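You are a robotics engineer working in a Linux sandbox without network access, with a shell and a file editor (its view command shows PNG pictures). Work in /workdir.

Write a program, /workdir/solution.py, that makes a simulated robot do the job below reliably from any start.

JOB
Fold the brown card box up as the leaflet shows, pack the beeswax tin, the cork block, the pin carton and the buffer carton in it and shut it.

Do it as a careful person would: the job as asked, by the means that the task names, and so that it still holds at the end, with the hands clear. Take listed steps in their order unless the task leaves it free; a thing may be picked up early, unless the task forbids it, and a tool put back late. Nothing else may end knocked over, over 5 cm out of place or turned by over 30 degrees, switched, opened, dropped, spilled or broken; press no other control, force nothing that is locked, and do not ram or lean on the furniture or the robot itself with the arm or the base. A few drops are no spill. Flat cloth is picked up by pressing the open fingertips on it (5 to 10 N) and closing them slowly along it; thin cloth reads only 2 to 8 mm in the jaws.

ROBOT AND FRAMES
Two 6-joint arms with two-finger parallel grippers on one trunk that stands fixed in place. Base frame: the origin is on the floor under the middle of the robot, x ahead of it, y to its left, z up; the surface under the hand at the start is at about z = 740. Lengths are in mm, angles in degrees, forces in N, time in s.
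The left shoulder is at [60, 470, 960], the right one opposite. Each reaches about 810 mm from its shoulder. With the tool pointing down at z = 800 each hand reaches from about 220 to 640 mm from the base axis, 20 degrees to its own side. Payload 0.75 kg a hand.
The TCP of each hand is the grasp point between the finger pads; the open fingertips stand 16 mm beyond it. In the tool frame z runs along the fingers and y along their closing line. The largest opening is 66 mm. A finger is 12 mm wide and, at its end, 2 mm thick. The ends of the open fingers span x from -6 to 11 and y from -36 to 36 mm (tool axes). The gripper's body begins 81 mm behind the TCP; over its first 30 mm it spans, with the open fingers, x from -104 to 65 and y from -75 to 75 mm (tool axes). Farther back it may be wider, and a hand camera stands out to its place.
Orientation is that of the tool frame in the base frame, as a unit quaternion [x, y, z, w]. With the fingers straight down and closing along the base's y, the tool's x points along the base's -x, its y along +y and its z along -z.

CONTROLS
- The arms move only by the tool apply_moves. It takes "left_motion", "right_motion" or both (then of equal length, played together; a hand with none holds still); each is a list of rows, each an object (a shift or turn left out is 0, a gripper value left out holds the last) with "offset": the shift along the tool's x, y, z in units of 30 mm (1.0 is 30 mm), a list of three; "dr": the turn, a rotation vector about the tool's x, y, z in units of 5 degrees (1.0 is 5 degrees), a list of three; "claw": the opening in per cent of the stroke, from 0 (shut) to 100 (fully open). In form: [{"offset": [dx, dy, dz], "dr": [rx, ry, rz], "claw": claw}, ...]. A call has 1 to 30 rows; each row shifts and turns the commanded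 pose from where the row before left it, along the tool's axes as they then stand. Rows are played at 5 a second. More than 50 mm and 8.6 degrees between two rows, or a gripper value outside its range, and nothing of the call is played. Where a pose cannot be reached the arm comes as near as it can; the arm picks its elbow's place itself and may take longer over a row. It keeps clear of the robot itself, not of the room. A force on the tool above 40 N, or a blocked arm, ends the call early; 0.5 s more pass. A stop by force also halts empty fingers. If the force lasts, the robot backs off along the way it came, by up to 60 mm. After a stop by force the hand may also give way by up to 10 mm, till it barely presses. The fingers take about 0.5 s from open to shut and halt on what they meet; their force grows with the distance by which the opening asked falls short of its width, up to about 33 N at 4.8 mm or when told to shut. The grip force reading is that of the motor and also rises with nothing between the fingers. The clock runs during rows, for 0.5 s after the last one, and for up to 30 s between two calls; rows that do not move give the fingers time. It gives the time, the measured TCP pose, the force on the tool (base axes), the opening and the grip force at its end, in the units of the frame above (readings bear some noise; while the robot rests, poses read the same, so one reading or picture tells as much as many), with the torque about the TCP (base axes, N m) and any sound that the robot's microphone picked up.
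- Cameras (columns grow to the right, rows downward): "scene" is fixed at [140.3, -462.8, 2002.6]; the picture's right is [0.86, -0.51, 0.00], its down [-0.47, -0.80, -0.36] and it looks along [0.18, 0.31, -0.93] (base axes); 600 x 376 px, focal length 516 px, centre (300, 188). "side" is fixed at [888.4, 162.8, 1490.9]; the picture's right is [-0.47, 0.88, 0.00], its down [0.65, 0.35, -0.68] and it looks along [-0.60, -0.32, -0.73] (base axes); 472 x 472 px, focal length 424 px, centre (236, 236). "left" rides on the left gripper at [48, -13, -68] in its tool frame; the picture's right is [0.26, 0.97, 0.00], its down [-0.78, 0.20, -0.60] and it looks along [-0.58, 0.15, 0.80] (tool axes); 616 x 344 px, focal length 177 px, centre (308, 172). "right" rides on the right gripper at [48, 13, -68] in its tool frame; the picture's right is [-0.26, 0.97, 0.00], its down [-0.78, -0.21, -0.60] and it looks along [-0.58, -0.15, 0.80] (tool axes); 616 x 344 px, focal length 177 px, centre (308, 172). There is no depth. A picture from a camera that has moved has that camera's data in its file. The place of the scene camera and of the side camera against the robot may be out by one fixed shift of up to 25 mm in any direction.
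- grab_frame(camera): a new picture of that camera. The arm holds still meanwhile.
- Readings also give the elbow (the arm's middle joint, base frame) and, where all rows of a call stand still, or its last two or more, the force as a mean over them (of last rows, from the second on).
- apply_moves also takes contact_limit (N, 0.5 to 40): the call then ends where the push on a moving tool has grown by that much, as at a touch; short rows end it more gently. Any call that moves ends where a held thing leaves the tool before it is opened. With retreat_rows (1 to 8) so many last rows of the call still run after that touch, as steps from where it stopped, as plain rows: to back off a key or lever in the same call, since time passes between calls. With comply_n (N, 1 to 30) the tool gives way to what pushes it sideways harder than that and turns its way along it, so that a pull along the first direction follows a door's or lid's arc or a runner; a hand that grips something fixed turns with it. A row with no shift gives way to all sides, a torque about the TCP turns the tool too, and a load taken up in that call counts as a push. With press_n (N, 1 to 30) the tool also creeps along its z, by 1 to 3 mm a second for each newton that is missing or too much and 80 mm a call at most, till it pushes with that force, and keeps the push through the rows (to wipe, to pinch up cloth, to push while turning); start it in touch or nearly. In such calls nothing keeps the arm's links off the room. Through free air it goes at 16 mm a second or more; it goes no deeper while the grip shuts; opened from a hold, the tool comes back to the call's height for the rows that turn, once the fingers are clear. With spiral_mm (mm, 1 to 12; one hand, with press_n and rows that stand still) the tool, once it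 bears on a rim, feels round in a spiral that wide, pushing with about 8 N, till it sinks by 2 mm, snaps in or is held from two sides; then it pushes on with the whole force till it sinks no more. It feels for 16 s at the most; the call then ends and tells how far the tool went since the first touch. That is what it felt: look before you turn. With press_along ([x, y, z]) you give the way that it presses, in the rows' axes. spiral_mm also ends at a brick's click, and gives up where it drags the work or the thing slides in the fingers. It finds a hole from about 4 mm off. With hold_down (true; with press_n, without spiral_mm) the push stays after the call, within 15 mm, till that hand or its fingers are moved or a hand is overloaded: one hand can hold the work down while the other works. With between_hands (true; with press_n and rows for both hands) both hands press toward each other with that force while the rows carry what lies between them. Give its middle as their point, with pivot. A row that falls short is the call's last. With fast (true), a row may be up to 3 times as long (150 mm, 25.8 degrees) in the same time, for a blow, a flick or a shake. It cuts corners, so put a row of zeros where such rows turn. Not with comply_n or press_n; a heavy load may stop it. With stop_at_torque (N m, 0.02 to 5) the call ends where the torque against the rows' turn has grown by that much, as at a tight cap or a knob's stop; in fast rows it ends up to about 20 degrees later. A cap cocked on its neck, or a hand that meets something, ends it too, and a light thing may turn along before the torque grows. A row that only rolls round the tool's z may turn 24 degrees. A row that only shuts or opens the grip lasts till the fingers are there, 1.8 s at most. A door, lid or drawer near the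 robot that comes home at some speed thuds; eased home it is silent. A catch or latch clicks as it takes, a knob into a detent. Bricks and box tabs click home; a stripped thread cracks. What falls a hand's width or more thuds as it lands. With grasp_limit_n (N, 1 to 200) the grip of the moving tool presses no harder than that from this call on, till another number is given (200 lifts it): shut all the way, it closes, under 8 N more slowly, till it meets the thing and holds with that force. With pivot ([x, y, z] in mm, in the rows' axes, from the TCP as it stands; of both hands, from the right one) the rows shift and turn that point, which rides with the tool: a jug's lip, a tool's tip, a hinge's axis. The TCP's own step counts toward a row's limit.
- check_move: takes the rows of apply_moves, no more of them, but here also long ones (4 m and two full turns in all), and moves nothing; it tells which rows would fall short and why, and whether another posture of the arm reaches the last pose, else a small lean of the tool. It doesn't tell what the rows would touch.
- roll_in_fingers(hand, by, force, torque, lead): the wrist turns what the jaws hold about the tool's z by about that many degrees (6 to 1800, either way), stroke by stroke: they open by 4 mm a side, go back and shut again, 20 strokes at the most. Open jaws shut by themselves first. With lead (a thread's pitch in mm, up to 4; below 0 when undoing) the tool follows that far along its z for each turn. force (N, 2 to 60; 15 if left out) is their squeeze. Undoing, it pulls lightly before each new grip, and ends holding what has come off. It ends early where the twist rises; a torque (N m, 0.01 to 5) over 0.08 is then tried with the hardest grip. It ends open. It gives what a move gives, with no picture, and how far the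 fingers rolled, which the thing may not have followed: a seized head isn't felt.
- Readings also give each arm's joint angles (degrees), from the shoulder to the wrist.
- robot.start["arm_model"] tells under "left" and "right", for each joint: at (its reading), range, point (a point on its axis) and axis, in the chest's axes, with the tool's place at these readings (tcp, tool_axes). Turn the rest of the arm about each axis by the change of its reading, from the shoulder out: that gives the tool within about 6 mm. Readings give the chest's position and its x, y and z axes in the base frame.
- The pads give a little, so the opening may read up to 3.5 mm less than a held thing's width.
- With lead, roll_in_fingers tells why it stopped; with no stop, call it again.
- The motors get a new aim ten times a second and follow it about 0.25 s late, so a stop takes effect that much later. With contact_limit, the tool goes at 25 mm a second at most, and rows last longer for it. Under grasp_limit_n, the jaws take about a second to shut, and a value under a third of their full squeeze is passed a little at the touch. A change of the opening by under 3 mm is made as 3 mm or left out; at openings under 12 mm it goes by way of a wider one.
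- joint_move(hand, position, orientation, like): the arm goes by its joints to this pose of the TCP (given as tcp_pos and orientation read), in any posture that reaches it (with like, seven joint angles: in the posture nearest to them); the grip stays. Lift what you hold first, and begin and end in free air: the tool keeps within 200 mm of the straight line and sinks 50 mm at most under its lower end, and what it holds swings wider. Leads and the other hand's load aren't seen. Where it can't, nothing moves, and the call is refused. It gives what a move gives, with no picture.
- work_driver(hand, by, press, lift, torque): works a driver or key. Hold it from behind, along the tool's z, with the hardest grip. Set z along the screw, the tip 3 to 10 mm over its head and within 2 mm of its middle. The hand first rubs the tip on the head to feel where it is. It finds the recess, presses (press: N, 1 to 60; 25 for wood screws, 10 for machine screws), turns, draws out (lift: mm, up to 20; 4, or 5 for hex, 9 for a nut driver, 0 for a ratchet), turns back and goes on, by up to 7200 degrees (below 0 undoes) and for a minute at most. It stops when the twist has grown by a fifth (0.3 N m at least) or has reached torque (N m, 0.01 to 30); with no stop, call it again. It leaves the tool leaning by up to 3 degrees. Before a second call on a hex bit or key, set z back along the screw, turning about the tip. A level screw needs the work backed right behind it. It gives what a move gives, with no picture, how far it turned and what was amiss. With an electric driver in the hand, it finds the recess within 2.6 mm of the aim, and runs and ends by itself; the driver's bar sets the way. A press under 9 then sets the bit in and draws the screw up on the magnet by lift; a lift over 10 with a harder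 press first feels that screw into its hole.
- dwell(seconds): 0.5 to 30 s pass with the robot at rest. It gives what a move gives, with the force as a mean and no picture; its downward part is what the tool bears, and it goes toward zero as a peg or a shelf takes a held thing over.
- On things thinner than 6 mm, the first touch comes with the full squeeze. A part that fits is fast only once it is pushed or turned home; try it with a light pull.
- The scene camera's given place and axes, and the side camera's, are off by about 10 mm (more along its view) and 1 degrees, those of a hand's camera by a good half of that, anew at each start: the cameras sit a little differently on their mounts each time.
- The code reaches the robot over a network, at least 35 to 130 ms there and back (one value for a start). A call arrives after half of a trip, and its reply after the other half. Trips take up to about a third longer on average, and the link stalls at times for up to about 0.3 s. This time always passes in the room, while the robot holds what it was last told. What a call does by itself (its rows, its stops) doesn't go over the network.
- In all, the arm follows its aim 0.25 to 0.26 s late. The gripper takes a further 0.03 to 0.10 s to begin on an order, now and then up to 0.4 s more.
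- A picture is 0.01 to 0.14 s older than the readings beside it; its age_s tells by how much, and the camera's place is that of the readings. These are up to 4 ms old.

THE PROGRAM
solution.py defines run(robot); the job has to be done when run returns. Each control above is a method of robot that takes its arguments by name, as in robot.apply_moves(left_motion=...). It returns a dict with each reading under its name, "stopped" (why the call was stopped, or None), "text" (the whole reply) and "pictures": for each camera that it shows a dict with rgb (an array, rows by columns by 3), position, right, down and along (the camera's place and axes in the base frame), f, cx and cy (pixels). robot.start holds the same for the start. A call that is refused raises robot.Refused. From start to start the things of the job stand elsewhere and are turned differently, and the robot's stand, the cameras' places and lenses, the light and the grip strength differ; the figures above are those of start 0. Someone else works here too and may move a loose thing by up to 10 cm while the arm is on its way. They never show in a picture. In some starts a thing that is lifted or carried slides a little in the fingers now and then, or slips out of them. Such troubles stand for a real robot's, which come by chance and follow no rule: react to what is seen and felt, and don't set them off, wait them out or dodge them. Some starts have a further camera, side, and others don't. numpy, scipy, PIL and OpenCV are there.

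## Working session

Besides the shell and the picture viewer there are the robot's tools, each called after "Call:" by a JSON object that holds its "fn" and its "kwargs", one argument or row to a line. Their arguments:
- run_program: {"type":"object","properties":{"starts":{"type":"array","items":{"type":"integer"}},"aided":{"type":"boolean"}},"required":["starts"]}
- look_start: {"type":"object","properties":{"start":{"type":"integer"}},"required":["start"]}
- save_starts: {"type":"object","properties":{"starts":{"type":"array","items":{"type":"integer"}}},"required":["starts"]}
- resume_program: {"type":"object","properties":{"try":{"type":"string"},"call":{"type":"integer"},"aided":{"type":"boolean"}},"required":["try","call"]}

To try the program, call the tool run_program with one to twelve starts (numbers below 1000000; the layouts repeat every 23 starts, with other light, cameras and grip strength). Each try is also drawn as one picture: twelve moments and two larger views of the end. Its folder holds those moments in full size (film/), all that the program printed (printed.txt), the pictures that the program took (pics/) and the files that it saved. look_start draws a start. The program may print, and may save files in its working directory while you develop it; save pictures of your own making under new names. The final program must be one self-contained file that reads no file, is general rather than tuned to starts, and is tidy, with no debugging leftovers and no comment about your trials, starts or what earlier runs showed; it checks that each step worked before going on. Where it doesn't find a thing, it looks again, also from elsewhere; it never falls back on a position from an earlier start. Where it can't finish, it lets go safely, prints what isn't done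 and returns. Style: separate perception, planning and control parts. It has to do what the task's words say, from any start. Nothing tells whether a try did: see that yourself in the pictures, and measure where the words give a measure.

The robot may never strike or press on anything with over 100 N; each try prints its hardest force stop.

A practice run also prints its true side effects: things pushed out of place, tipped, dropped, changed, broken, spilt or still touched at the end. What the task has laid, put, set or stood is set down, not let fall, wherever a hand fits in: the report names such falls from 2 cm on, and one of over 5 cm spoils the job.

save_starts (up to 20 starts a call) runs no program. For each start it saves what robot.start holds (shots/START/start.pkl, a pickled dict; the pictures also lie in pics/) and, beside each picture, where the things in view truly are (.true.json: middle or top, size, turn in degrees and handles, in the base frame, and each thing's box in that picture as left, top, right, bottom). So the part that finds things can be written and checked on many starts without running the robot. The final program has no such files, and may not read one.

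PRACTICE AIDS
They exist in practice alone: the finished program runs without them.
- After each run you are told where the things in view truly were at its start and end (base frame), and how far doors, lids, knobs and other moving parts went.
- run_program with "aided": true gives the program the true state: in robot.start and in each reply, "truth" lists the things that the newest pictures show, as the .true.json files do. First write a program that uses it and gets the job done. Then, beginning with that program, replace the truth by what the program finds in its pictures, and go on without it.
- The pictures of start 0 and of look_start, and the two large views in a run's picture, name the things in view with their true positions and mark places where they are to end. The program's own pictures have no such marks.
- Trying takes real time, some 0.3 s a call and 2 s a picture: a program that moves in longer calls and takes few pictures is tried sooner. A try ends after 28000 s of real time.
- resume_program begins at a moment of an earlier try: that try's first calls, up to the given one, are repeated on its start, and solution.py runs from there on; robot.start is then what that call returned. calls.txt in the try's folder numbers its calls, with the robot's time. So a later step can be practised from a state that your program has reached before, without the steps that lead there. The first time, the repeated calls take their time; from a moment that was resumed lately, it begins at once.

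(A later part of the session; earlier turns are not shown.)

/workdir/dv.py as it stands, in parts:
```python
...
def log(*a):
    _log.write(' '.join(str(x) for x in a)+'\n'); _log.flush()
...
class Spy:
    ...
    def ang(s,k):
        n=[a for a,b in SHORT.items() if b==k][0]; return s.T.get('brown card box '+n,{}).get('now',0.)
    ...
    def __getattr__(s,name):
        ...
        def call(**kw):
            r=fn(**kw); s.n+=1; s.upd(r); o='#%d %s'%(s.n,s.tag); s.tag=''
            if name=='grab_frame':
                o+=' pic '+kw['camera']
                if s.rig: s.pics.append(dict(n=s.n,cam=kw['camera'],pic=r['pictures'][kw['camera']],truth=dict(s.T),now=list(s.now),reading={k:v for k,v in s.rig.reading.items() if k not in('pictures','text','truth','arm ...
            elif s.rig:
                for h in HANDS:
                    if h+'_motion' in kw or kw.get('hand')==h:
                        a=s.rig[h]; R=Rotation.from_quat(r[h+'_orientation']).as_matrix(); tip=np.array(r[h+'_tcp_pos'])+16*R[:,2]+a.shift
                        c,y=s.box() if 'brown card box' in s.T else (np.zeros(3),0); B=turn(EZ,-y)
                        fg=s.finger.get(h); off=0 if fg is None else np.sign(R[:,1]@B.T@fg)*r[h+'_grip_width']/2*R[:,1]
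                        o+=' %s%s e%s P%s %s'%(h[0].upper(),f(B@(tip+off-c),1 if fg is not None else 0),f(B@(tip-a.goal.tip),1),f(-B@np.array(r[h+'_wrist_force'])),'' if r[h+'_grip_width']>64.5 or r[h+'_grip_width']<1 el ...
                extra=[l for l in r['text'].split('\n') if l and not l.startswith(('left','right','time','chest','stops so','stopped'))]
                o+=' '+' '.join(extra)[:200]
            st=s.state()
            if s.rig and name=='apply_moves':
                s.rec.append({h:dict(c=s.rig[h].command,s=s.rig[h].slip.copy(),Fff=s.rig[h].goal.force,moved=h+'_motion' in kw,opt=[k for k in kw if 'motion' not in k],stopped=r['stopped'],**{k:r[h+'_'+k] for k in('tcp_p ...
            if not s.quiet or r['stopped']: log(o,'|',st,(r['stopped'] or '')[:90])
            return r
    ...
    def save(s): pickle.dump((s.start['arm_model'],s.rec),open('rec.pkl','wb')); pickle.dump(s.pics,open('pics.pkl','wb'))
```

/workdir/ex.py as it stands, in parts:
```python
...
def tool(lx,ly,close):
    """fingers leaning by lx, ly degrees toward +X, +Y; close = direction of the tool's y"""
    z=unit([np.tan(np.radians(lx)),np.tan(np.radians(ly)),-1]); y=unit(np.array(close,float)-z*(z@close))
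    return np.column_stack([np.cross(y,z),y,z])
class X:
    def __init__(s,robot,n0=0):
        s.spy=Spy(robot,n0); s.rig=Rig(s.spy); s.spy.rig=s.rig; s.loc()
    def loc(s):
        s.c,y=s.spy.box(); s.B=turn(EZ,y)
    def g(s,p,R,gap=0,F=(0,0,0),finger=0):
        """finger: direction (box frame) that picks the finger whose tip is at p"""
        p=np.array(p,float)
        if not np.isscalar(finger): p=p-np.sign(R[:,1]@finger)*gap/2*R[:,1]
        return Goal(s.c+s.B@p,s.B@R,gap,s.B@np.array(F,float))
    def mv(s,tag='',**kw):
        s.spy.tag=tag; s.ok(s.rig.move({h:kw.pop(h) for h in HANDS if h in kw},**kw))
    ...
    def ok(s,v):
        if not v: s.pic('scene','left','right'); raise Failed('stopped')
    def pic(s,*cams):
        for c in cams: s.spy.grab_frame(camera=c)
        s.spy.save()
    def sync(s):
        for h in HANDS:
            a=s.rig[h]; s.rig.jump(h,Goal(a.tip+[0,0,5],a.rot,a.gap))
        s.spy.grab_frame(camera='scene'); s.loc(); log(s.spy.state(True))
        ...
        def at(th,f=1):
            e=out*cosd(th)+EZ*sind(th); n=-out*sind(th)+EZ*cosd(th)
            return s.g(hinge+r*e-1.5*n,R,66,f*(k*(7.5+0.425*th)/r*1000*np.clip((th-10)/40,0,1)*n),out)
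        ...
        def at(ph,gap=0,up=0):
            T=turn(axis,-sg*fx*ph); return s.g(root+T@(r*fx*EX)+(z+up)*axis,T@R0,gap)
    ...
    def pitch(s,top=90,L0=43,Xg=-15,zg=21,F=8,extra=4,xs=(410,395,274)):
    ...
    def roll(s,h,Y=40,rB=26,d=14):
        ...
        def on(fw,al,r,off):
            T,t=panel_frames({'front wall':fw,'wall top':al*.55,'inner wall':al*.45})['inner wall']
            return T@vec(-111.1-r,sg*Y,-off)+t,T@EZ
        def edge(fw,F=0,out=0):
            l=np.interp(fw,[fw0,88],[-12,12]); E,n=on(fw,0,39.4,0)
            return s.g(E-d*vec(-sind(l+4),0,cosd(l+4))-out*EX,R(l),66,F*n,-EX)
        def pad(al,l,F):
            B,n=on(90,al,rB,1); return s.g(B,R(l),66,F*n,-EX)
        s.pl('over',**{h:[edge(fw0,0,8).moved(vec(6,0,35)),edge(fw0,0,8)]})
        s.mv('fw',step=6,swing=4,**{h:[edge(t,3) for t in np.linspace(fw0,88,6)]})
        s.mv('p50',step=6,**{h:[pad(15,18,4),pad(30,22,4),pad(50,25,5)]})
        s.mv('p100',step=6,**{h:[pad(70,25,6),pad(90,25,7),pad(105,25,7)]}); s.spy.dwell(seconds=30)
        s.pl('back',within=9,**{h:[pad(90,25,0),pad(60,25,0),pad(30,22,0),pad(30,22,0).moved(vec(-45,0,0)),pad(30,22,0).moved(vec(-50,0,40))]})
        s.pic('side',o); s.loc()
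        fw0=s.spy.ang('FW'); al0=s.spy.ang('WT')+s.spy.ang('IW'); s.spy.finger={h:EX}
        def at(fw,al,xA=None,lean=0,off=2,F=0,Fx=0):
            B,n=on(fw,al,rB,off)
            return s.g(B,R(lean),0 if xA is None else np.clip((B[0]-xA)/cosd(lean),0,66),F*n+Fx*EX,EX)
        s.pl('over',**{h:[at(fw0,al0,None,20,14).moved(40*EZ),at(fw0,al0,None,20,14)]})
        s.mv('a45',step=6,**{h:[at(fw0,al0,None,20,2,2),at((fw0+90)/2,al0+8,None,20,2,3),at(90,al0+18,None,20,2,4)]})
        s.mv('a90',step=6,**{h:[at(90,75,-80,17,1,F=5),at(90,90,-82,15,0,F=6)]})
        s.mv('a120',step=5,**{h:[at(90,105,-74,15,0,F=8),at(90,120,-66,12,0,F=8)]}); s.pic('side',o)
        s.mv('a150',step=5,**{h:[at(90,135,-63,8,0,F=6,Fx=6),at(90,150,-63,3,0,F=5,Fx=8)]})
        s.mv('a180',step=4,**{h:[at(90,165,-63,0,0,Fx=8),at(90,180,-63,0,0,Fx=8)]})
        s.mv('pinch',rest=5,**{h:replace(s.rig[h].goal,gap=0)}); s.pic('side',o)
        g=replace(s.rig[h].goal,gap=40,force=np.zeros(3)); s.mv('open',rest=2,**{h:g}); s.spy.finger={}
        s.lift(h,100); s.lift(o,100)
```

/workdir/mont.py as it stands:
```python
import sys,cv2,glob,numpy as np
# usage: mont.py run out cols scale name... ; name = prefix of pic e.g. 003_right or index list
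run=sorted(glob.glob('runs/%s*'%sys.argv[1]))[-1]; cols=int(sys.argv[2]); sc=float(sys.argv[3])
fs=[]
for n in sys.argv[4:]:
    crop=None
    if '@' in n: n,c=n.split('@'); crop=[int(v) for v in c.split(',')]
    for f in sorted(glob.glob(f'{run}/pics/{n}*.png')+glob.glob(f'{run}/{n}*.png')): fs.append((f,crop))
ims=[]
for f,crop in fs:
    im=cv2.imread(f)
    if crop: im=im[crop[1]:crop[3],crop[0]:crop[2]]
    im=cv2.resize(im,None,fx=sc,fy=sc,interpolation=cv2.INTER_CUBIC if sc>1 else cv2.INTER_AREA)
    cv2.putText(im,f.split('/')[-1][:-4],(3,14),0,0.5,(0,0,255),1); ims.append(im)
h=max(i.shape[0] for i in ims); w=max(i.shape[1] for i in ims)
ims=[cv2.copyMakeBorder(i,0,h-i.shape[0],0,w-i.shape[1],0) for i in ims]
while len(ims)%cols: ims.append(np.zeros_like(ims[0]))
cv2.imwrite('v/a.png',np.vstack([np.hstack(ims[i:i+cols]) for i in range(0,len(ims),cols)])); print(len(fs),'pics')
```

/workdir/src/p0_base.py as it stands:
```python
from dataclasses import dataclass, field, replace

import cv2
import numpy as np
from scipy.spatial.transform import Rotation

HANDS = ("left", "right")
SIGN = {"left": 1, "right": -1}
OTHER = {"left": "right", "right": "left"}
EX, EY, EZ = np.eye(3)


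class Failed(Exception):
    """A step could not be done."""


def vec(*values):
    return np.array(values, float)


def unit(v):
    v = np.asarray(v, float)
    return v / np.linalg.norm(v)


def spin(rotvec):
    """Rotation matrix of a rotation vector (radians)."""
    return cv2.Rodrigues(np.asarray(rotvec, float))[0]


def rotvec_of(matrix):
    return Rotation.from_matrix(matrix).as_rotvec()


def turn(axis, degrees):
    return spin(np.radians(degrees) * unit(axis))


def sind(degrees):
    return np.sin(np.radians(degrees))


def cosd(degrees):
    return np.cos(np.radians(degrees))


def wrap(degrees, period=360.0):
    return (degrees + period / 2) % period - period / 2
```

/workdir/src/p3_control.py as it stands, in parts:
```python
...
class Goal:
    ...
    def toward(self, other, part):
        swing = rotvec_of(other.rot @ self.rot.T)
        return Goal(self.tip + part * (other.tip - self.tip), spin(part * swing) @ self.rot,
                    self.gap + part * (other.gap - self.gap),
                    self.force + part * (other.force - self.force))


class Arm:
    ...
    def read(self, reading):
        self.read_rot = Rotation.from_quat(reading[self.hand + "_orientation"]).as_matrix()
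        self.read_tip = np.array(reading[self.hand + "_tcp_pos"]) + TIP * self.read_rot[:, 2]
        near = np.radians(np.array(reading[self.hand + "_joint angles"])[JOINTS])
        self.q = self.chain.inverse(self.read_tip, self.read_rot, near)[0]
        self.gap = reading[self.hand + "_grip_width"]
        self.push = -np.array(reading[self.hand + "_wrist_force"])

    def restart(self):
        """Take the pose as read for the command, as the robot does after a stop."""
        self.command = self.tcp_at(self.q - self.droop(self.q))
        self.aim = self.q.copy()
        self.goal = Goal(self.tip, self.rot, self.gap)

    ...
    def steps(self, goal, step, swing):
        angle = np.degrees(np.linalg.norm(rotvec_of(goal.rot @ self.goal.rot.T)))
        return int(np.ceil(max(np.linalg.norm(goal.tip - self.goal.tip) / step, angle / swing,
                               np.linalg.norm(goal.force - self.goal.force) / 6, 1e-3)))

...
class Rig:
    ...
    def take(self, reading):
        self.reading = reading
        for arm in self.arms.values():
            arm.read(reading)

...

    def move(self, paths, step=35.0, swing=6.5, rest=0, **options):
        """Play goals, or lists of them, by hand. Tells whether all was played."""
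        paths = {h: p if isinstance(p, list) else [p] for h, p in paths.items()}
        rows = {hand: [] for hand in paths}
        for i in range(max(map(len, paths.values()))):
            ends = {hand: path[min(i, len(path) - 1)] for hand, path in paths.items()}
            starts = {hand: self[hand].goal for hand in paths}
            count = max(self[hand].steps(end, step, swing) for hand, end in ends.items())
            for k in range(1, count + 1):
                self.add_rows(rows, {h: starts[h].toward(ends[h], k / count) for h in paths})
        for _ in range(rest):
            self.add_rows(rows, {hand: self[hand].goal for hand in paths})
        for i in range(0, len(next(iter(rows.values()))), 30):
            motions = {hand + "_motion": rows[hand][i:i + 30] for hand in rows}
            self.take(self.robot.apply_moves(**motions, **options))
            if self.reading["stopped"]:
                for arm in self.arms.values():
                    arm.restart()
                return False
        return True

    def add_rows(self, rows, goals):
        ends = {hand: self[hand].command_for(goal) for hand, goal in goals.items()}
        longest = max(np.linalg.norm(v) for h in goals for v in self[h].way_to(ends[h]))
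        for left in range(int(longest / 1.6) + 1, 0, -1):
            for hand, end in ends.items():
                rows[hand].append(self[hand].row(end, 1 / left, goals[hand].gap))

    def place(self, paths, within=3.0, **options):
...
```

Call:
{"fn": "resume_program", "kwargs": {
  "try": "028_start18",
  "call": 72,
  "aided": true
}}

```text
start 18: the program crashed; ended at 334 s after 39 calls; force stops 0; side effects: care box is still touched; care box front is still touched; care box inner is still touched; picture: runs/032_start18/film.png
truly, at the start (base frame, mm): brown card box middle [319.0, -54.0, 741.0], turned -85.0 degrees; beeswax tin middle [325.0, 183.0, 758.0], turned 134.0 degrees; brown card box inside top [321.0, -54.0, 743.0], turned -85.0 degrees; cork block middle [385.0, 240.0, 758.0], turned 142.0 degrees; pin carton middle [312.0, -390.0, 758.0], turned 54.0 degrees; buffer carton middle [384.0, -433.0, 758.0], turned 65.0 degrees; brown card box left side middle [308.0, 74.0, 741.0], turned to 0.0 degrees (shut 90.0, open 0.0); brown card box left back ear middle [391.0, 80.0, 741.0], turned to 0.0 degrees (shut 90.0, open 0.0); brown card box left front ear middle [223.0, 67.0, 741.0], turned to -0.0 degrees (shut 90.0, open 0.0); finish goods board middle [360.0, 216.0, 744.0], turned 134.0 degrees; brown card box right side middle [330.0, -182.0, 741.0], turned to 0.0 degrees (shut 90.0, open 0.0); brown card box left lid wing middle [473.0, 77.0, 741.0], turned to 0.0 degrees (shut 90.0, open 0.0); brown card box back wall middle [402.0, -47.0, 741.0], turned to -0.0 degrees (shut 90.0, open 0.0); brown card box right back ear middle [412.0, -174.0, 741.0], turned to 0.0 degrees (shut 90.0, open 0.0); brown card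 box right front ear middle [245.0, -188.0, 741.0], turned to -0.0 degrees (shut 90.0, open 0.0); brown card box front wall middle [236.0, -61.0, 741.0], turned to -0.0 degrees (shut 90.0, open 0.0)
truly, at the end (base frame, mm): brown card box middle [336.0, -61.0, 741.0], turned -83.0 degrees; beeswax tin middle [325.0, 183.0, 758.0], turned 134.0 degrees; brown card box inside top [338.0, -60.0, 743.0], turned -83.0 degrees; cork block middle [385.0, 240.0, 758.0], turned 142.0 degrees; pin carton middle [312.0, -390.0, 758.0], turned 54.0 degrees; buffer carton middle [384.0, -433.0, 758.0], turned 65.0 degrees; brown card box right front ear middle [288.0, -146.0, 763.0], turned to 90.0 degrees (shut 90.0, open 0.0); brown card box wall top middle [279.0, -67.0, 784.0], turned to 94.7 degrees (shut 90.0, open 0.0); brown card box inner wall middle [294.0, -66.0, 767.0], turned to 48.7 degrees (shut 90.0, open 0.0); brown card box front wall middle [275.0, -68.0, 763.0], turned to 90.5 degrees (shut 90.0, open 0.0); brown card box left side middle [323.0, 45.0, 763.0], turned to 89.8 degrees (shut 90.0, open 0.0); brown card box left back ear middle [406.0, 55.0, 763.0], turned to 0.1 degrees (shut 90.0, open 0.0); brown card box right side middle [349.0, -166.0, 763.0], turned to 89.8 degrees (shut 90.0, open 0.0); brown card box back wall middle [419.0, -51.0, 742.0], turned to 2.3 degrees (shut 90.0, open 0.0); brown card box lid middle [496.0, -41.0, 747.0], turned to 1.9 degrees (shut 90.0, open 0.0); brown card box right back ear middle [431.0, -157.0, 763.0], turned to -0.7 degrees (shut 90.0, open 0.0)
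truly, parts that move: brown card box left side turns from 90 (shut) to 0 (open) degrees: 0 at the start, 0 to 89.8 on the way, 89.8 at the end; brown card box left back ear turns from 90 (shut) to 0 (open) degrees: 0 at the start, 0 to 0.1 on the way, 0.1 at the end; brown card box left front ear turns from 90 (shut) to 0 (open) degrees: -0 at the start, -0 to 128 on the way, 90 at the end; brown card box right side turns from 90 (shut) to 0 (open) degrees: 0 at the start, 0 to 89.8 on the way, 89.8 at the end; brown card box left lid wing turns from 90 (shut) to 0 (open) degrees: 0 at the start, 0 to 0.1 on the way, 0.1 at the end; brown card box back wall turns from 90 (shut) to 0 (open) degrees: -0 at the start, -0.8 to 2.8 on the way, 2.3 at the end; brown card box right back ear turns from 90 (shut) to 0 (open) degrees: 0 at the start, -0.8 to 0 on the way, -0.7 at the end; brown card box right front ear turns from 90 (shut) to 0 (open) degrees: -0 at the start, -0 to 127.9 on the way, 90 at the end
Traceback (most recent call last):
  File "solution.py", line 6, in run
    x.roll('right'); x.pic('scene','left','right','side')
    ~~~~~~^^^^^^^^^
  File "/workdir/ex.py", line 142, in roll
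    s.mv('a150',step=5,**{h:[at(90,135,-63,8,0,F=6,Fx=6),at(90,150,-63,3,0,F=5,Fx=8)]})
    ~~~~^^^^^^^^^^^^^^^^^^^^^^^^^^^^^^^^^^^^^^^^^^^^^^^^^^^^^^^^^^^^^^^^^^^^^^^^^^^^^^^
  File "/workdir/ex.py", line 17, in mv
    s.spy.tag=tag; s.ok(s.rig.move({h:kw.pop(h) for h in HANDS if h in kw},**kw))
                   ~~~~^^^^^^^^^^^^^^^^^^^^^^^^^^^^^^^^^^^^^^^^^^^^^^^^^^^^^^^^^^
  File "/workdir/ex.py", line 21, in ok
    if not v: s.pic('scene','left','right'); raise Failed('stopped')
                                             ^^^^^^^^^^^^^^^^^^^^^^^
p0_base.Failed: stopped
```

```bash
cd /workdir && ./L | cut -c1-260 | tail -n +8
```

```text
#79 pitch28 L(-21,116,41) e(-0.6,1.6,-0.9) P(3,-5,-0) w2 R(-25,-110,45) e(3.0,-4.1,3.4) P(1,3,-0) w2  | box=420,-59,772/y7/t27 RS=79 RFE=61 FW=23 WT=2.8 IW=0.6 BW=-0.8 
#80 pitch45 L(-23,115,46) e(-1.2,1.5,-3.1) P(-4,4,0) w2 R(-28,-109,52) e(1.5,-2.1,3.0) P(-3,-1,-2) w2  | box=454,-59,783/y7/t42 LS=77 RS=81 LFE=72 RFE=76 FW=41 WT=1.6 IW=0.9 
#81 pitch65 L(-17,114,52) e(-0.1,0.0,-0.4) P(-3,5,-2) w2 R(-33,-104,56) e(-0.9,1.9,3.2) P(-4,-3,-6) w2  | box=429,-60,795/y9/t61 LS=76 RS=83 LFE=80 RFE=84 FW=61 WT=1.4 
#82 pitch90 L(-12,106,58) e(5.6,-8.3,9.8) P(-5,7,-16) w2 R(-37,-106,44) e(-0.6,-1.2,-3.9) P(-2,-1,-7) w2  | box=402,-62,803/y10/t86 LS=74 RS=86 LFE=88 RFE=89 FW=86 
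#83  pic side | box=401,-62,803/y10/t86 
#84   | box=398,-62,803/y10/t88 RS=85 LFE=89 FW=89 
#85 return L(-17,117,32) e(2.5,0.8,5.8) P(4,-7,-2) w2 R(-19,-110,33) e(7.8,-6.5,6.5) P(3,5,-1) w2  | box=342,-60,755/y7/t9 LS=78 RS=81 LFE=75 RFE=78 RBE=-0.7 FW=46 WT=1.3 
#86  L(-16,118,24) e(-1.2,2.1,-2.2) P(4,-6,-2) w2 R(-14,-110,26) e(4.9,-5.2,-0.6) P(3,5,-1) w2  | box=336,-60,745/y6/t1 RS=80 LFE=76 RFE=77 BW=2.8 
#87 open L(-12,114,26) e(0.3,-1.6,0.0) P(0,-1,-2) w30 R(-17,-105,26) e(2.6,-0.9,-0.1) P(2,1,0) w30  | box=335,-60,742/y7/t0 LS=77 LFE=74 BW=1.9 
#88 up L(-1,114,95) e(1.2,0.1,-1.1) P(-3,4,0) w30 R(-9,-107,95) e(1.4,-0.8,-0.8) P(-4,-2,1) w30  |  
#89  pic scene |  
#90 ready L(21,52,91) e(-0.6,-0.3,1.5) P(-3,5,1)  R(-92,-61,131) e(-1.6,-0.5,0.8) P(-3,-4,1)   | LID=2.0 
#91 hold L(21,53,9) e(-0.8,1.0,-1.4) P(0,-0,-1)   |  
#92 touch L(20,53,-1) e(-1.0,-0.6,-11.0) P(2,-1,-7)   | box=336,-62,741/y7/t0 BW=2.4 LID=2.1 
#93 press L(20,54,-1) e(-1.0,-0.4,-0.0) P(-1,4,-18)   |  
#94 over R(-135.2,-41.6,50.9) e(-0.5,-1.5,0.7) P(-1,-1,-1)   |  
#95 fw R(-60.0,-38.6,77.3) e(2.2,1.1,0.4) P(-2,-4,2)   | LS=72 RS=75 LFE=90 RFE=90 FW=90 WT=3.8 IW=3.1 
#96 p50 R(-39.3,-37.6,70.0) e(0.9,2.0,0.8) P(2,-2,-8)   | LFE=109 RFE=117 FW=96 WT=27 IW=12.6 
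#97 p100 R(-30.1,-38.0,55.5) e(-0.2,3.1,12.0) P(10,10,-31)   | box=336,-61,741/y7/t0 LS=76 RS=77 LFE=121 RFE=121 WT=50 IW=22 
#98   | LS=86 RS=86 LFE=128 RFE=128 FW=92 WT=69 LID=2.0 
#99 back R(-96.2,-35.0,115.2) e(2.4,-0.3,0.4) P(-1,0,3)   | LS=78 RS=82 LFE=79 RFE=81 FW=54 WT=39 IW=11.0 
#100  pic side |  
#101  pic left |  
#102 over R(-97.5,-38.6,71.6) e(-1.3,1.4,-0.4) P(1,-1,-2)   |  
#103 a45 R(-37.5,-40.0,60.9) e(-2.8,-0.0,-1.9) P(4,2,-4)   | RS=80 LFE=103 RFE=99 FW=91 WT=50 IW=14.0 
#104 a90 R(-27.0,-42.6,49.2) e(3.6,-2.5,-1.3) P(1,3,-5) w53  | LS=85 RS=85 LFE=91 RFE=89 FW=83 WT=74 IW=24 
#105 a120 R(-33.8,-42.1,33.4) e(-2.1,-2.3,-2.1) P(-3,3,-8) w36  | LS=90 RS=90 LFE=89 FW=84 WT=85 IW=39 
#106  pic side | WT=84 IW=40 
#107  pic left |  
#108 a150 R(-38.4,-41.6,24.5) e(1.4,-1.6,0.7) P(0,0,-4) w24  | LFE=90 RFE=90 FW=91 WT=95 IW=49 BW=2.3 LID=1.9 stopped in row 3 (right hand): the held thing left the tool; the commanded pose is now the
#109  pic scene |  
#110  pic left |  
#111  pic right |  
```

```bash
cd /workdir && grep -n "left the tool" -r runs/032_start18/*.txt | cut -c1-400; tail -8 runs/032_start18/calls.txt | cut -c1-200; python mont.py 032 3 1 '*_side' '*_left' '*_right'; ls runs/032_start18/pics
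```

```text
runs/032_start18/log.txt:37:#108 a150 R(-38.4,-41.6,24.5) e(1.4,-1.6,0.7) P(0,0,-4) w24  | LFE=90 RFE=90 FW=91 WT=95 IW=49 BW=2.3 LID=1.9 stopped in row 3 (right hand): the held thing left the tool; the commanded pose is now the
104 329.9 s apply_moves
105 331.3 s apply_moves
106 331.4 s grab_frame
107 331.5 s grab_frame
108 333.3 s apply_moves
109 333.4 s grab_frame
110 333.4 s grab_frame
111 333.5 s grab_frame
7 pics
092_scene.json
092_scene.png
095_scene.json
095_scene.png
104_side.json
104_side.png
111_scene.json
111_scene.png
124_side.json
124_side.png
125_left.json
125_left.png
130_side.json
130_side.png
131_left.json
131_left.png
133_scene.json
133_scene.png
134_left.json
134_left.png
135_right.json
135_right.png
```

View /workdir/v/a.png

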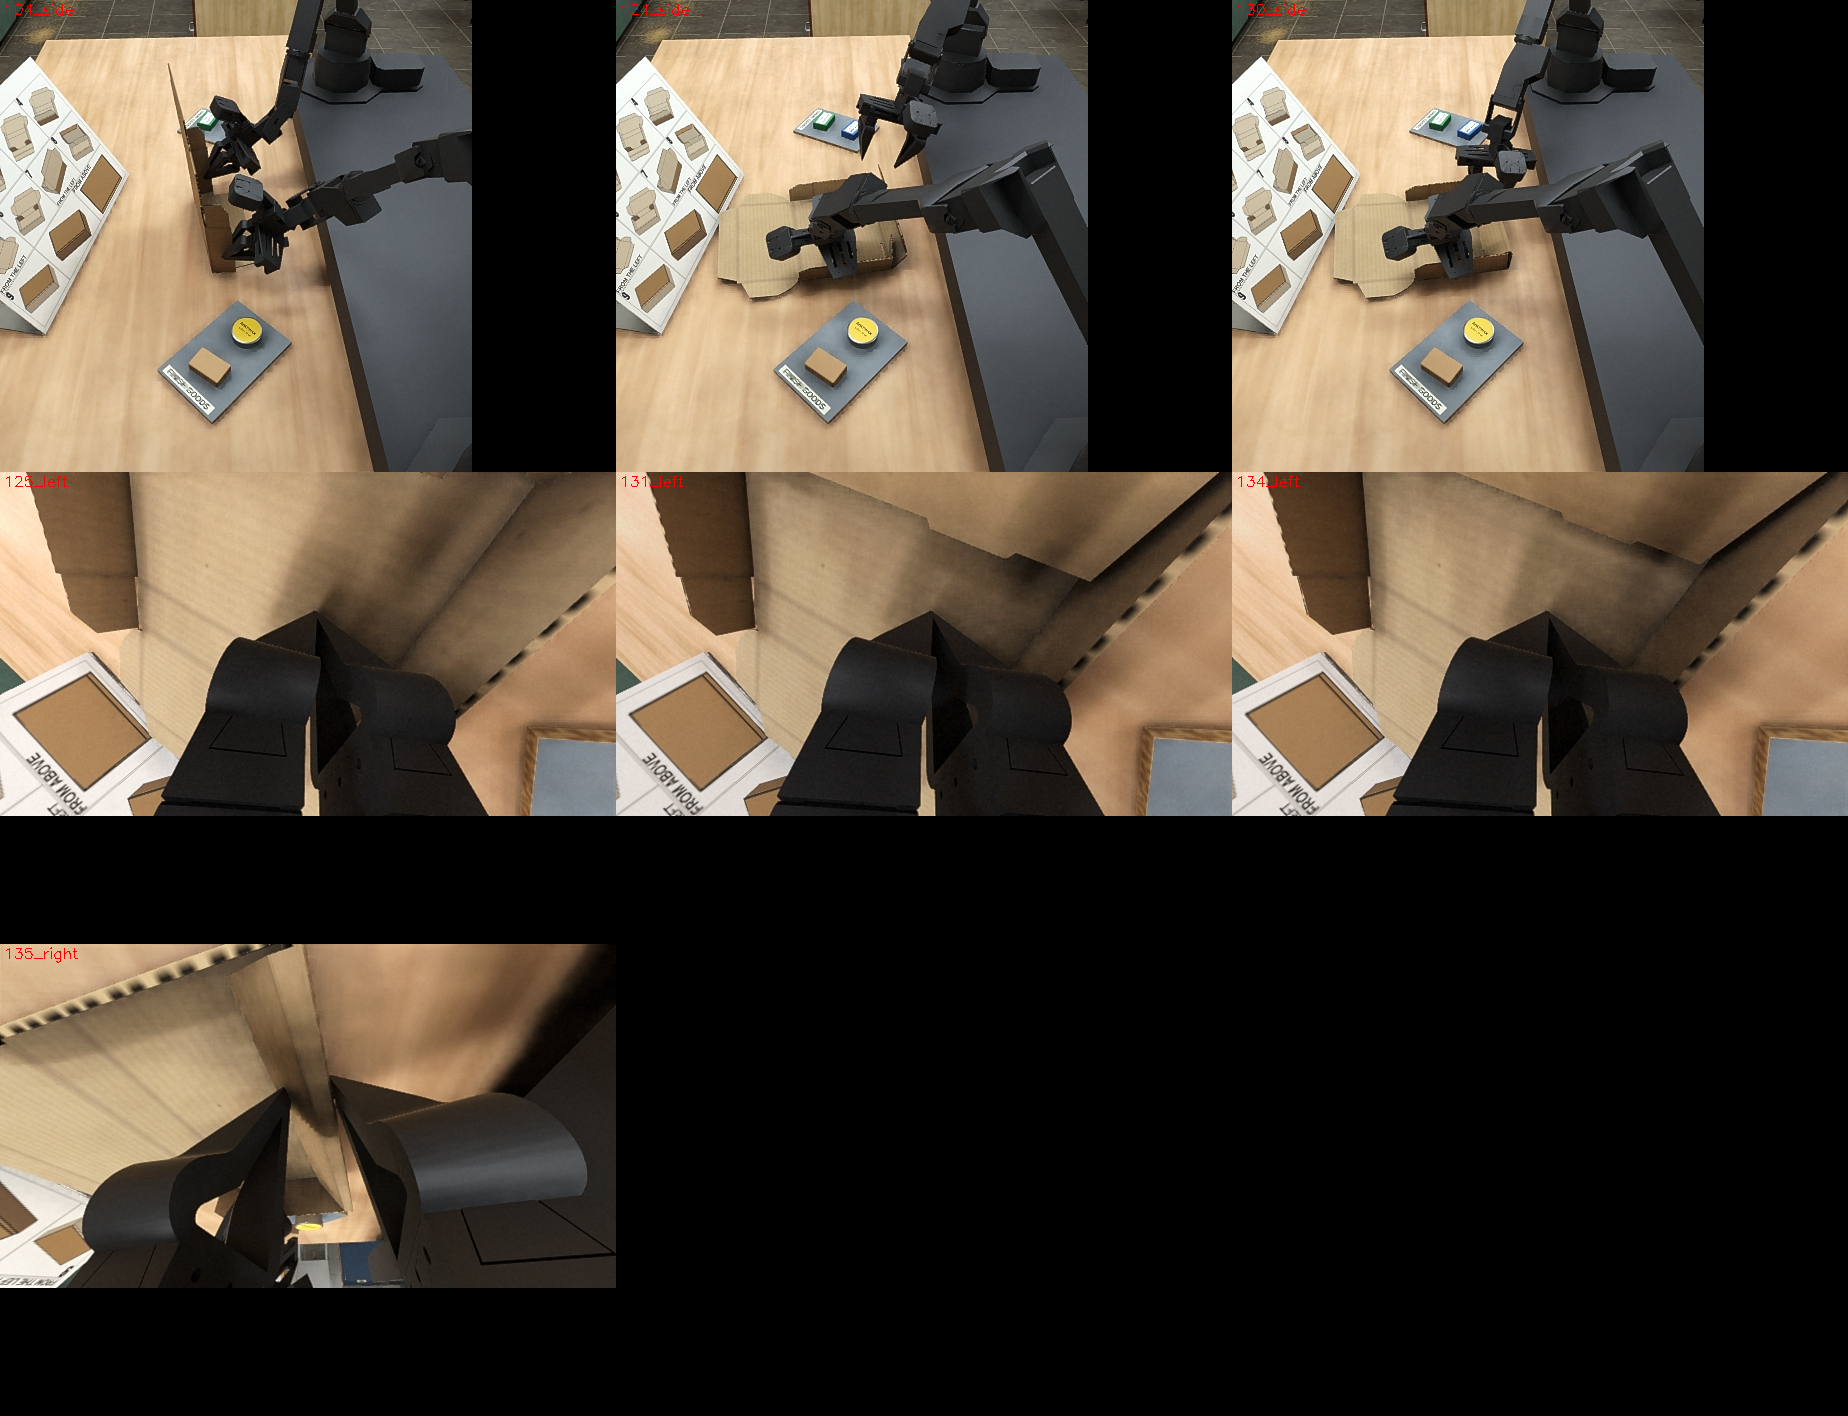

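```bash
cd /workdir && python - <<'E'
s=open('src/p3_control.py').read()
a=s.index('    def move(self, paths'); b=s.index('    def add_rows(')
s=s[:a]+'''    def move(self, paths, step=35.0, swing=6.5, rest=0, carrying=False, **options):
        """Play goals, or lists of them, by hand. Tells whether all was played."""
        paths = {h: p if isinstance(p, list) else [p] for h, p in paths.items()}
        stages = [{hand: path[min(i, len(path) - 1)] for hand, path in paths.items()}
                  for i in range(max(map(len, paths.values())))]
        for _ in range(5):
            held = {h: arm.goal for h, arm in self.arms.items() if arm.goal.force.any()}
            left = self.play(stages, step, swing, rest, options)
            if not left:
                return True
            if carrying or "left the tool" not in self.reading["stopped"]:
                break
            stages = [{**held, **stage} for stage in left]
        return False

    def play(self, stages, step, swing, rest, options):
        """Gives the stages that a stop has left unplayed."""
        rows, stage_of_row = {hand: [] for hand in stages[0]}, []
        for i, ends in enumerate(stages + rest * stages[-1:]):
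            starts = {hand: self[hand].goal for hand in ends}
            count = max(self[hand].steps(end, step, swing) for hand, end in ends.items())
            for k in range(1, count + 1):
                added = self.add_rows(rows, {h: starts[h].toward(ends[h], k / count) for h in ends})
                stage_of_row += added * [min(i, len(stages) - 1)]
        for i in range(0, len(stage_of_row), 30):
            motions = {hand + "_motion": rows[hand][i:i + 30] for hand in rows}
            self.take(self.robot.apply_moves(**motions, **options))
            if self.reading["stopped"]:
                for arm in self.arms.values():
                    arm.restart()
                row = re.search(r"row (\\d+)", self.reading["text"])
                return stages[stage_of_row[i + (int(row[1]) - 1 if row else 0)]:]
        return []

'''+s[b:]
s=s.replace('''        for left in range(int(longest / 1.6) + 1, 0, -1):
            for hand, end in ends.items():
                rows[hand].append(self[hand].row(end, 1 / left, goals[hand].gap))
''','''        count = int(longest / 1.6) + 1
        for left in range(count, 0, -1):
            for hand, end in ends.items():
                rows[hand].append(self[hand].row(end, 1 / left, goals[hand].gap))
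        return count
''')
open('src/p3_control.py','w').write(s)
s=open('src/p0_base.py').read()
open('src/p0_base.py','w').write('import re\n'+s)
s=open('dv.py').read()
s=s.replace("log(o,'|',st,(r['stopped'] or '')[:90])","log(o,'|',st,(r['stopped'] or '')[:160])")
open('dv.py','w').write(s)
s=open('ex.py').read()
s=s.replace("'wall top':al*.55,'inner wall':al*.45","'wall top':min(al*.7,90),'inner wall':al-min(al*.7,90)")
s=s.replace("B,n=on(90,al,rB,1)","B,n=on(84,al,rB,1)").replace("np.linspace(fw0,88,6)","np.linspace(fw0,84,6)")
s=s.replace("[pad(70,25,6),pad(90,25,7),pad(105,25,7)]","[pad(70,25,5),pad(90,25,6)]").replace("[pad(90,25,0),pad(60,25,0)","[pad(60,25,0)")
s=s.replace("at((fw0+90)/2,al0+8,None,20,2,3),at(90,al0+18,None,20,2,4)]","at((fw0+84)/2,al0+8,None,20,2,3),at(84,al0+18,None,20,2,4)]").replace("at(90,75,-80,17,1,F=5),at(90,90,-82,15,0,F=6)","at(84,75,-84,17,1,F=5),at(84,90,-84,15,0,F=6)").replace("at(90,105,-74,15,0,F=8)","at(87,105,-74,15,0,F=8)")
open('ex.py','w').write(s)
E
```

```text
(no output)
```

Call:
{"fn": "resume_program", "kwargs": {
  "try": "028_start18",
  "call": 72,
  "aided": true
}}

```text
start 18: the program ran to its end; ended at 342 s after 49 calls; force stops 0; side effects: none; picture: runs/033_start18/film.png
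truly, at the start (base frame, mm): brown card box middle [319.0, -54.0, 741.0], turned -85.0 degrees; beeswax tin middle [325.0, 183.0, 758.0], turned 134.0 degrees; brown card box inside top [321.0, -54.0, 743.0], turned -85.0 degrees; cork block middle [385.0, 240.0, 758.0], turned 142.0 degrees; pin carton middle [312.0, -390.0, 758.0], turned 54.0 degrees; buffer carton middle [384.0, -433.0, 758.0], turned 65.0 degrees; brown card box left side middle [308.0, 74.0, 741.0], turned to 0.0 degrees (shut 90.0, open 0.0); brown card box left back ear middle [391.0, 80.0, 741.0], turned to 0.0 degrees (shut 90.0, open 0.0); brown card box left front ear middle [223.0, 67.0, 741.0], turned to -0.0 degrees (shut 90.0, open 0.0); finish goods board middle [360.0, 216.0, 744.0], turned 134.0 degrees; brown card box right side middle [330.0, -182.0, 741.0], turned to 0.0 degrees (shut 90.0, open 0.0); brown card box left lid wing middle [473.0, 77.0, 741.0], turned to 0.0 degrees (shut 90.0, open 0.0); brown card box back wall middle [402.0, -47.0, 741.0], turned to -0.0 degrees (shut 90.0, open 0.0); brown card box right back ear middle [412.0, -174.0, 741.0], turned to 0.0 degrees (shut 90.0, open 0.0); brown card box right front ear middle [245.0, -188.0, 741.0], turned to -0.0 degrees (shut 90.0, open 0.0); brown card box front wall middle [236.0, -61.0, 741.0], turned to -0.0 degrees (shut 90.0, open 0.0)
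truly, at the end (base frame, mm): brown card box middle [336.0, -59.0, 742.0], turned -83.0 degrees; beeswax tin middle [325.0, 183.0, 758.0], turned 134.0 degrees; brown card box inside top [338.0, -59.0, 743.0], turned -83.0 degrees; cork block middle [385.0, 240.0, 758.0], turned 142.0 degrees; pin carton middle [312.0, -390.0, 758.0], turned 54.0 degrees; buffer carton middle [384.0, -433.0, 758.0], turned 65.0 degrees; brown card box inner wall middle [268.0, -68.0, 797.0], turned to 30.7 degrees (shut 90.0, open 0.0); brown card box wall top middle [252.0, -71.0, 780.0], turned to 53.0 degrees (shut 90.0, open 0.0); brown card box right front ear middle [285.0, -150.0, 767.0], turned to 81.3 degrees (shut 90.0, open 0.0); brown card box front wall middle [263.0, -69.0, 759.0], turned to 54.4 degrees (shut 90.0, open 0.0); brown card box left side middle [322.0, 51.0, 763.0], turned to 77.8 degrees (shut 90.0, open 0.0); brown card box left back ear middle [404.0, 61.0, 762.0], turned to 0.1 degrees (shut 90.0, open 0.0); brown card box right side middle [351.0, -168.0, 763.0], turned to 81.4 degrees (shut 90.0, open 0.0); brown card box left front ear middle [263.0, 17.0, 768.0], turned to 78.9 degrees (shut 90.0, open 0.0); brown card box back wall middle [419.0, -49.0, 742.0], turned to 2.5 degrees (shut 90.0, open 0.0); brown card box right back ear middle [433.0, -158.0, 763.0], turned to -0.7 degrees (shut 90.0, open 0.0)
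truly, parts that move: brown card box left side turns from 90 (shut) to 0 (open) degrees: 0 at the start, 0 to 90 on the way, 77.8 at the end; brown card box left back ear turns from 90 (shut) to 0 (open) degrees: 0 at the start, 0 to 0.1 on the way, 0.1 at the end; brown card box left front ear turns from 90 (shut) to 0 (open) degrees: -0 at the start, -0 to 123 on the way, 78.9 at the end; brown card box right side turns from 90 (shut) to 0 (open) degrees: 0 at the start, 0 to 90 on the way, 81.4 at the end; brown card box left lid wing turns from 90 (shut) to 0 (open) degrees: 0 at the start, 0 to 0.1 on the way, 0.1 at the end; brown card box back wall turns from 90 (shut) to 0 (open) degrees: -0 at the start, -0.3 to 2.7 on the way, 2.5 at the end; brown card box right back ear turns from 90 (shut) to 0 (open) degrees: 0 at the start, -0.8 to 0 on the way, -0.7 at the end; brown card box right front ear turns from 90 (shut) to 0 (open) degrees: -0 at the start, -0 to 122.6 on the way, 81.3 at the end
```

```bash
cd /workdir && ./L | cut -c1-330 | tail -n +21
```

```text
#92 touch L(22,53,-1) e(-0.3,-0.4,-10.8) P(2,-4,-8)   | box=334,-61,741/y7/t0 BW=1.8 
#93 press L(22,53,-1) e(-0.2,-0.3,-0.0) P(-1,4,-19)   | BW=1.9 
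#94 over R(-134.1,-42.8,51.7) e(0.1,-1.8,0.7) P(-0,-1,-1)   | box=334,-60,741/y7/t0 
#95 fw R(-66.6,-40.5,76.8) e(2.4,0.3,0.5) P(-2,-5,3)   | LS=72 RS=75 LFE=88 RFE=88 FW=86 WT=2.9 IW=2.2 LID=1.8 
#96 p50 R(-45.1,-39.4,72.1) e(1.5,1.3,1.7) P(2,-1,-9)   | LFE=108 RFE=113 FW=96 WT=17.9 IW=12.2 
#97 p100 R(-33.3,-39.3,58.2) e(1.2,1.7,5.2) P(5,5,-18)   | LS=75 LFE=118 RFE=117 WT=48 IW=17.0 
#98   | LS=78 RS=79 LFE=123 RFE=123 FW=95 WT=59 IW=16.0 
#99 back R(-104.7,-33.9,116.2) e(1.1,1.1,0.7) P(-1,0,3)   | LFE=79 RFE=79 FW=54 WT=33 IW=6.3 
#100  pic side |  
#101  pic left |  
#102 over R(-102.5,-39.4,78.9) e(-1.2,0.6,8.9) P(0,-1,-2)   |  
#103  R(-102.9,-40.0,73.2) e(-1.7,0.0,3.2) P(-1,-0,-2)   |  
#104  R(-102.1,-41.2,70.4) e(-0.9,-1.2,0.4) P(0,1,-1)   |  
#105 a45 R(-43.1,-41.0,67.8) e(1.1,-1.0,-0.9) P(3,2,-3)   | LS=76 RS=77 LFE=99 RFE=97 FW=91 WT=40 IW=8.4 
#106 a90 R(-27.7,-43.9,52.5) e(6.4,-3.8,-0.1) P(-1,3,-6) w53  | LS=84 RS=84 LFE=96 RFE=93 FW=86 WT=70 IW=19.0 
#107 a120 R(-34.6,-44.0,31.7) e(-3.1,-4.2,-1.9) P(-1,4,-9) w36  | LS=90 RS=90 LFE=89 RFE=89 FW=83 WT=80 IW=48 LID=1.7 
#108  pic side | IW=49 
#109  pic left |  
#110 a150 R(-38.7,-44.0,22.3) e(1.1,-4.1,-0.6) P(9,5,-9) w24  | LFE=92 RFE=91 FW=91 WT=94 IW=52 
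#111 a180 R(-42.7,-44.8,21.4) e(8.3,-4.1,2.5) P(9,4,-5) w19  | box=336,-59,741/y7/t0 LFE=90 RFE=90 WT=96 IW=59 BW=2.6 LID=2.0 
#112 pinch R(-43.3,-44.6,21.4) e(8.7,-4.0,2.5) P(9,3,-6) w19  | box=337,-59,741/y7/t0 FW=90 BW=2.7 
#113  pic side |  
#114  pic left |  
#115 open R(-30.4,-47.6,21.1) e(10.8,-6.6,2.1) P(-4,0,-2) w40  | LS=89 RS=89 LFE=89 RFE=89 FW=87 WT=87 IW=50 
#116 lift R(-57,-43,99) e(3.4,-2.1,-1.3) P(-1,-1,3) w40  | box=336,-59,741/y7/t0 LS=78 RS=81 LFE=79 RFE=81 FW=55 WT=53 IW=31 
#117 lift L(22,52,99) e(1.7,1.2,-1.2) P(0,0,3)   | box=336,-59,742/y7/t0 FW=54 BW=2.5 
#118  pic scene | LID=2.1 
#119  pic left |  
#120  pic right |  
#121  pic side |  
```

```bash
cd /workdir && ls runs/033_start18/pics | grep png | tr '\n' ' '; python mont.py 033 2 1.3 '13*_left' '14*_left' '14*_right'
```

```text
092_scene.png 095_scene.png 104_side.png 111_scene.png 124_side.png 125_left.png 132_side.png 133_left.png 137_side.png 138_left.png 143_scene.png 144_left.png 145_right.png 146_side.png 4 pics
```

View /workdir/v/a.png

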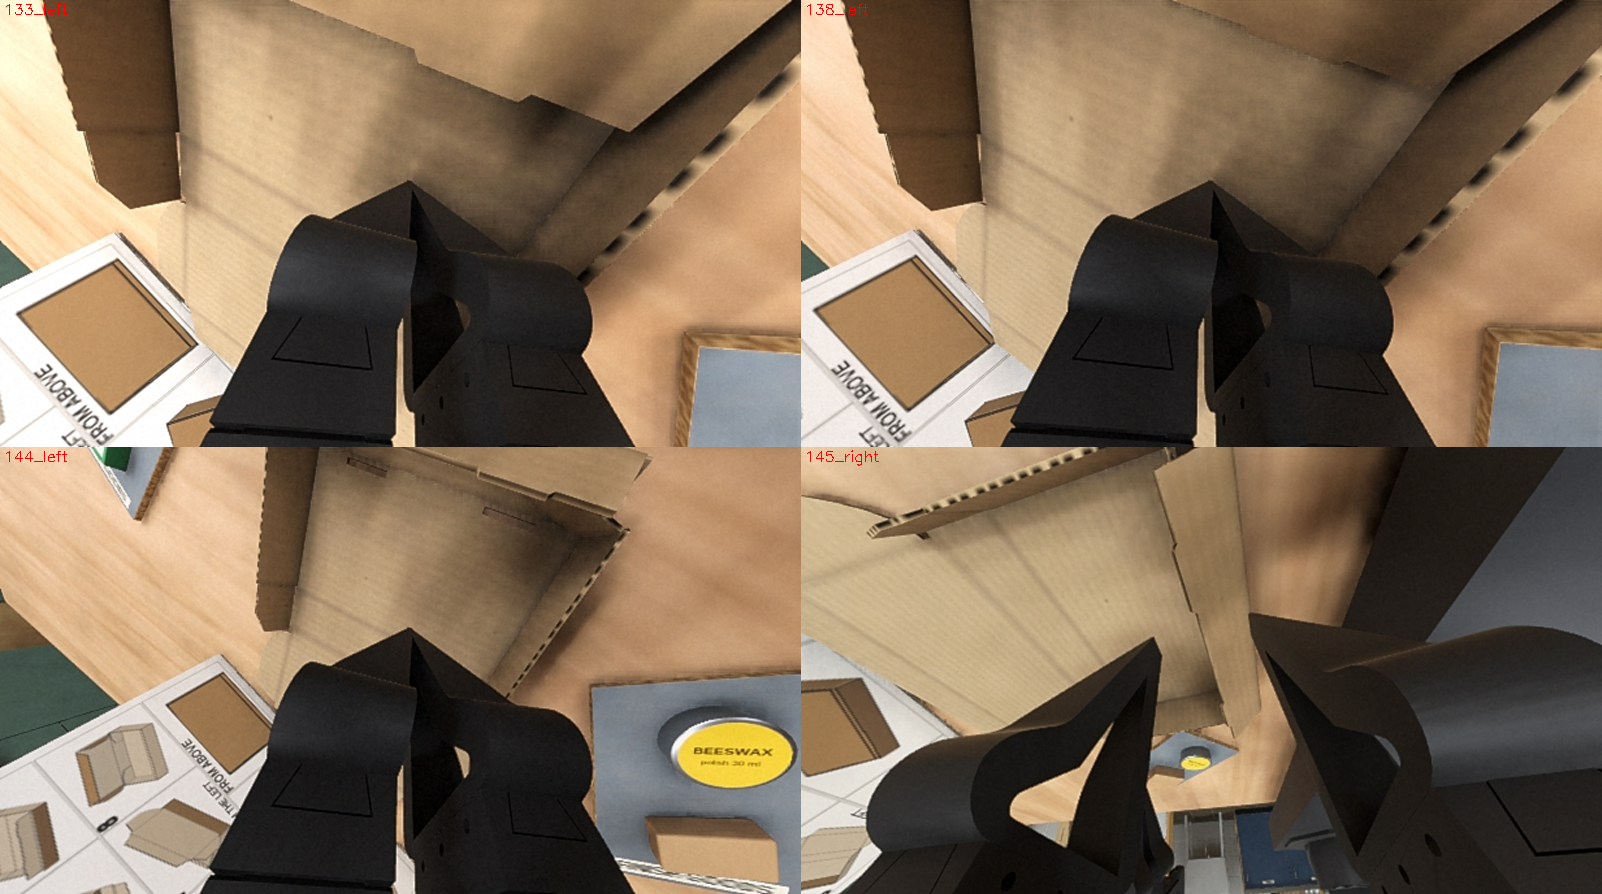

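```bash
cd /workdir && python - <<'E'
s=open('ex.py').read()
s=s.replace('''    def __init__(s,robot,n0=0):
        s.spy=Spy(robot,n0); s.rig=Rig(s.spy); s.spy.rig=s.rig; s.loc()
''','''    def __init__(s,robot,n0=0,run=None):
        s.spy=Spy(robot,n0); s.rig=Rig(s.spy); s.spy.rig=s.rig; s.snap={}
        if run:
            import glob
            s.rig.arms,T=pickle.loads(pickle.load(open(glob.glob('/workdir/runs/%s*/snap.pkl'%run)[0],'rb'))[n0]); s.spy.T={**T,**s.spy.T}
            s.rig.take(robot.start)
        s.loc()
    def mark(s):
        s.snap[s.spy.n]=pickle.dumps((s.rig.arms,s.spy.T)); pickle.dump(s.snap,open('snap.pkl','wb'))
''')
s=s.replace("raise Failed('stopped')\n","raise Failed('stopped')\n        s.mark()\n")
s=s.replace("        s.spy.save()\n","        s.spy.save(); s.mark()\n")
a=s.index("        s.mv('a150'")
s=s[:a]+'''    def tuck(s,h,tag,pts,Y=40,**kw):
        """pts: (inner finger X, z, outer finger X, lean, Fx, Fz)"""
        sg=SIGN[h]; s.spy.finger={h:EX}
        s.mv(tag,step=4,swing=3,**kw,**{h:[s.g((x,sg*Y,z),tool(l,-10*sg,sg*EX),max(0,(x-xa)/cosd(l)),(fx,0,fz),EX) for x,z,xa,l,fx,fz in pts]})
'''
open('ex.py','w').write(s)
E
cat > solution.py <<'E'
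import sys; sys.path.insert(0,'/workdir')
from ex import *
def run(robot):
    x=X(robot,72); x.sync()
    x.pitch(); x.pic('scene'); x.loc(); x.ok(x.spy.ang('FW')>38)
    x.roll('right'); h='right'
    x.tuck(h,'deep',[(-28,26,-64,6,3,-6),(-29,18,-63,0,4,-4),(-33,14,-63,0,4,-2)])
    x.tuck(h,'close',[(-40,14,-63,0,4,0),(-46,16,-63,0,4,0)])
    x.tuck(h,'close2',[(-52,19,-63,0,4,0),(-58,21,-58,0,4,0)],rest=4); x.pic('left')
    x.tuck(h,'rot',[(-58,21,-58,12,4,0)],rest=2)
    x.tuck(h,'rot',[(-58,21,-58,-10,4,0)],rest=2)
    x.tuck(h,'rot',[(-58,24,-58,12,4,0)],rest=2);x.pic('left')
E
```

```text
(no output)
```

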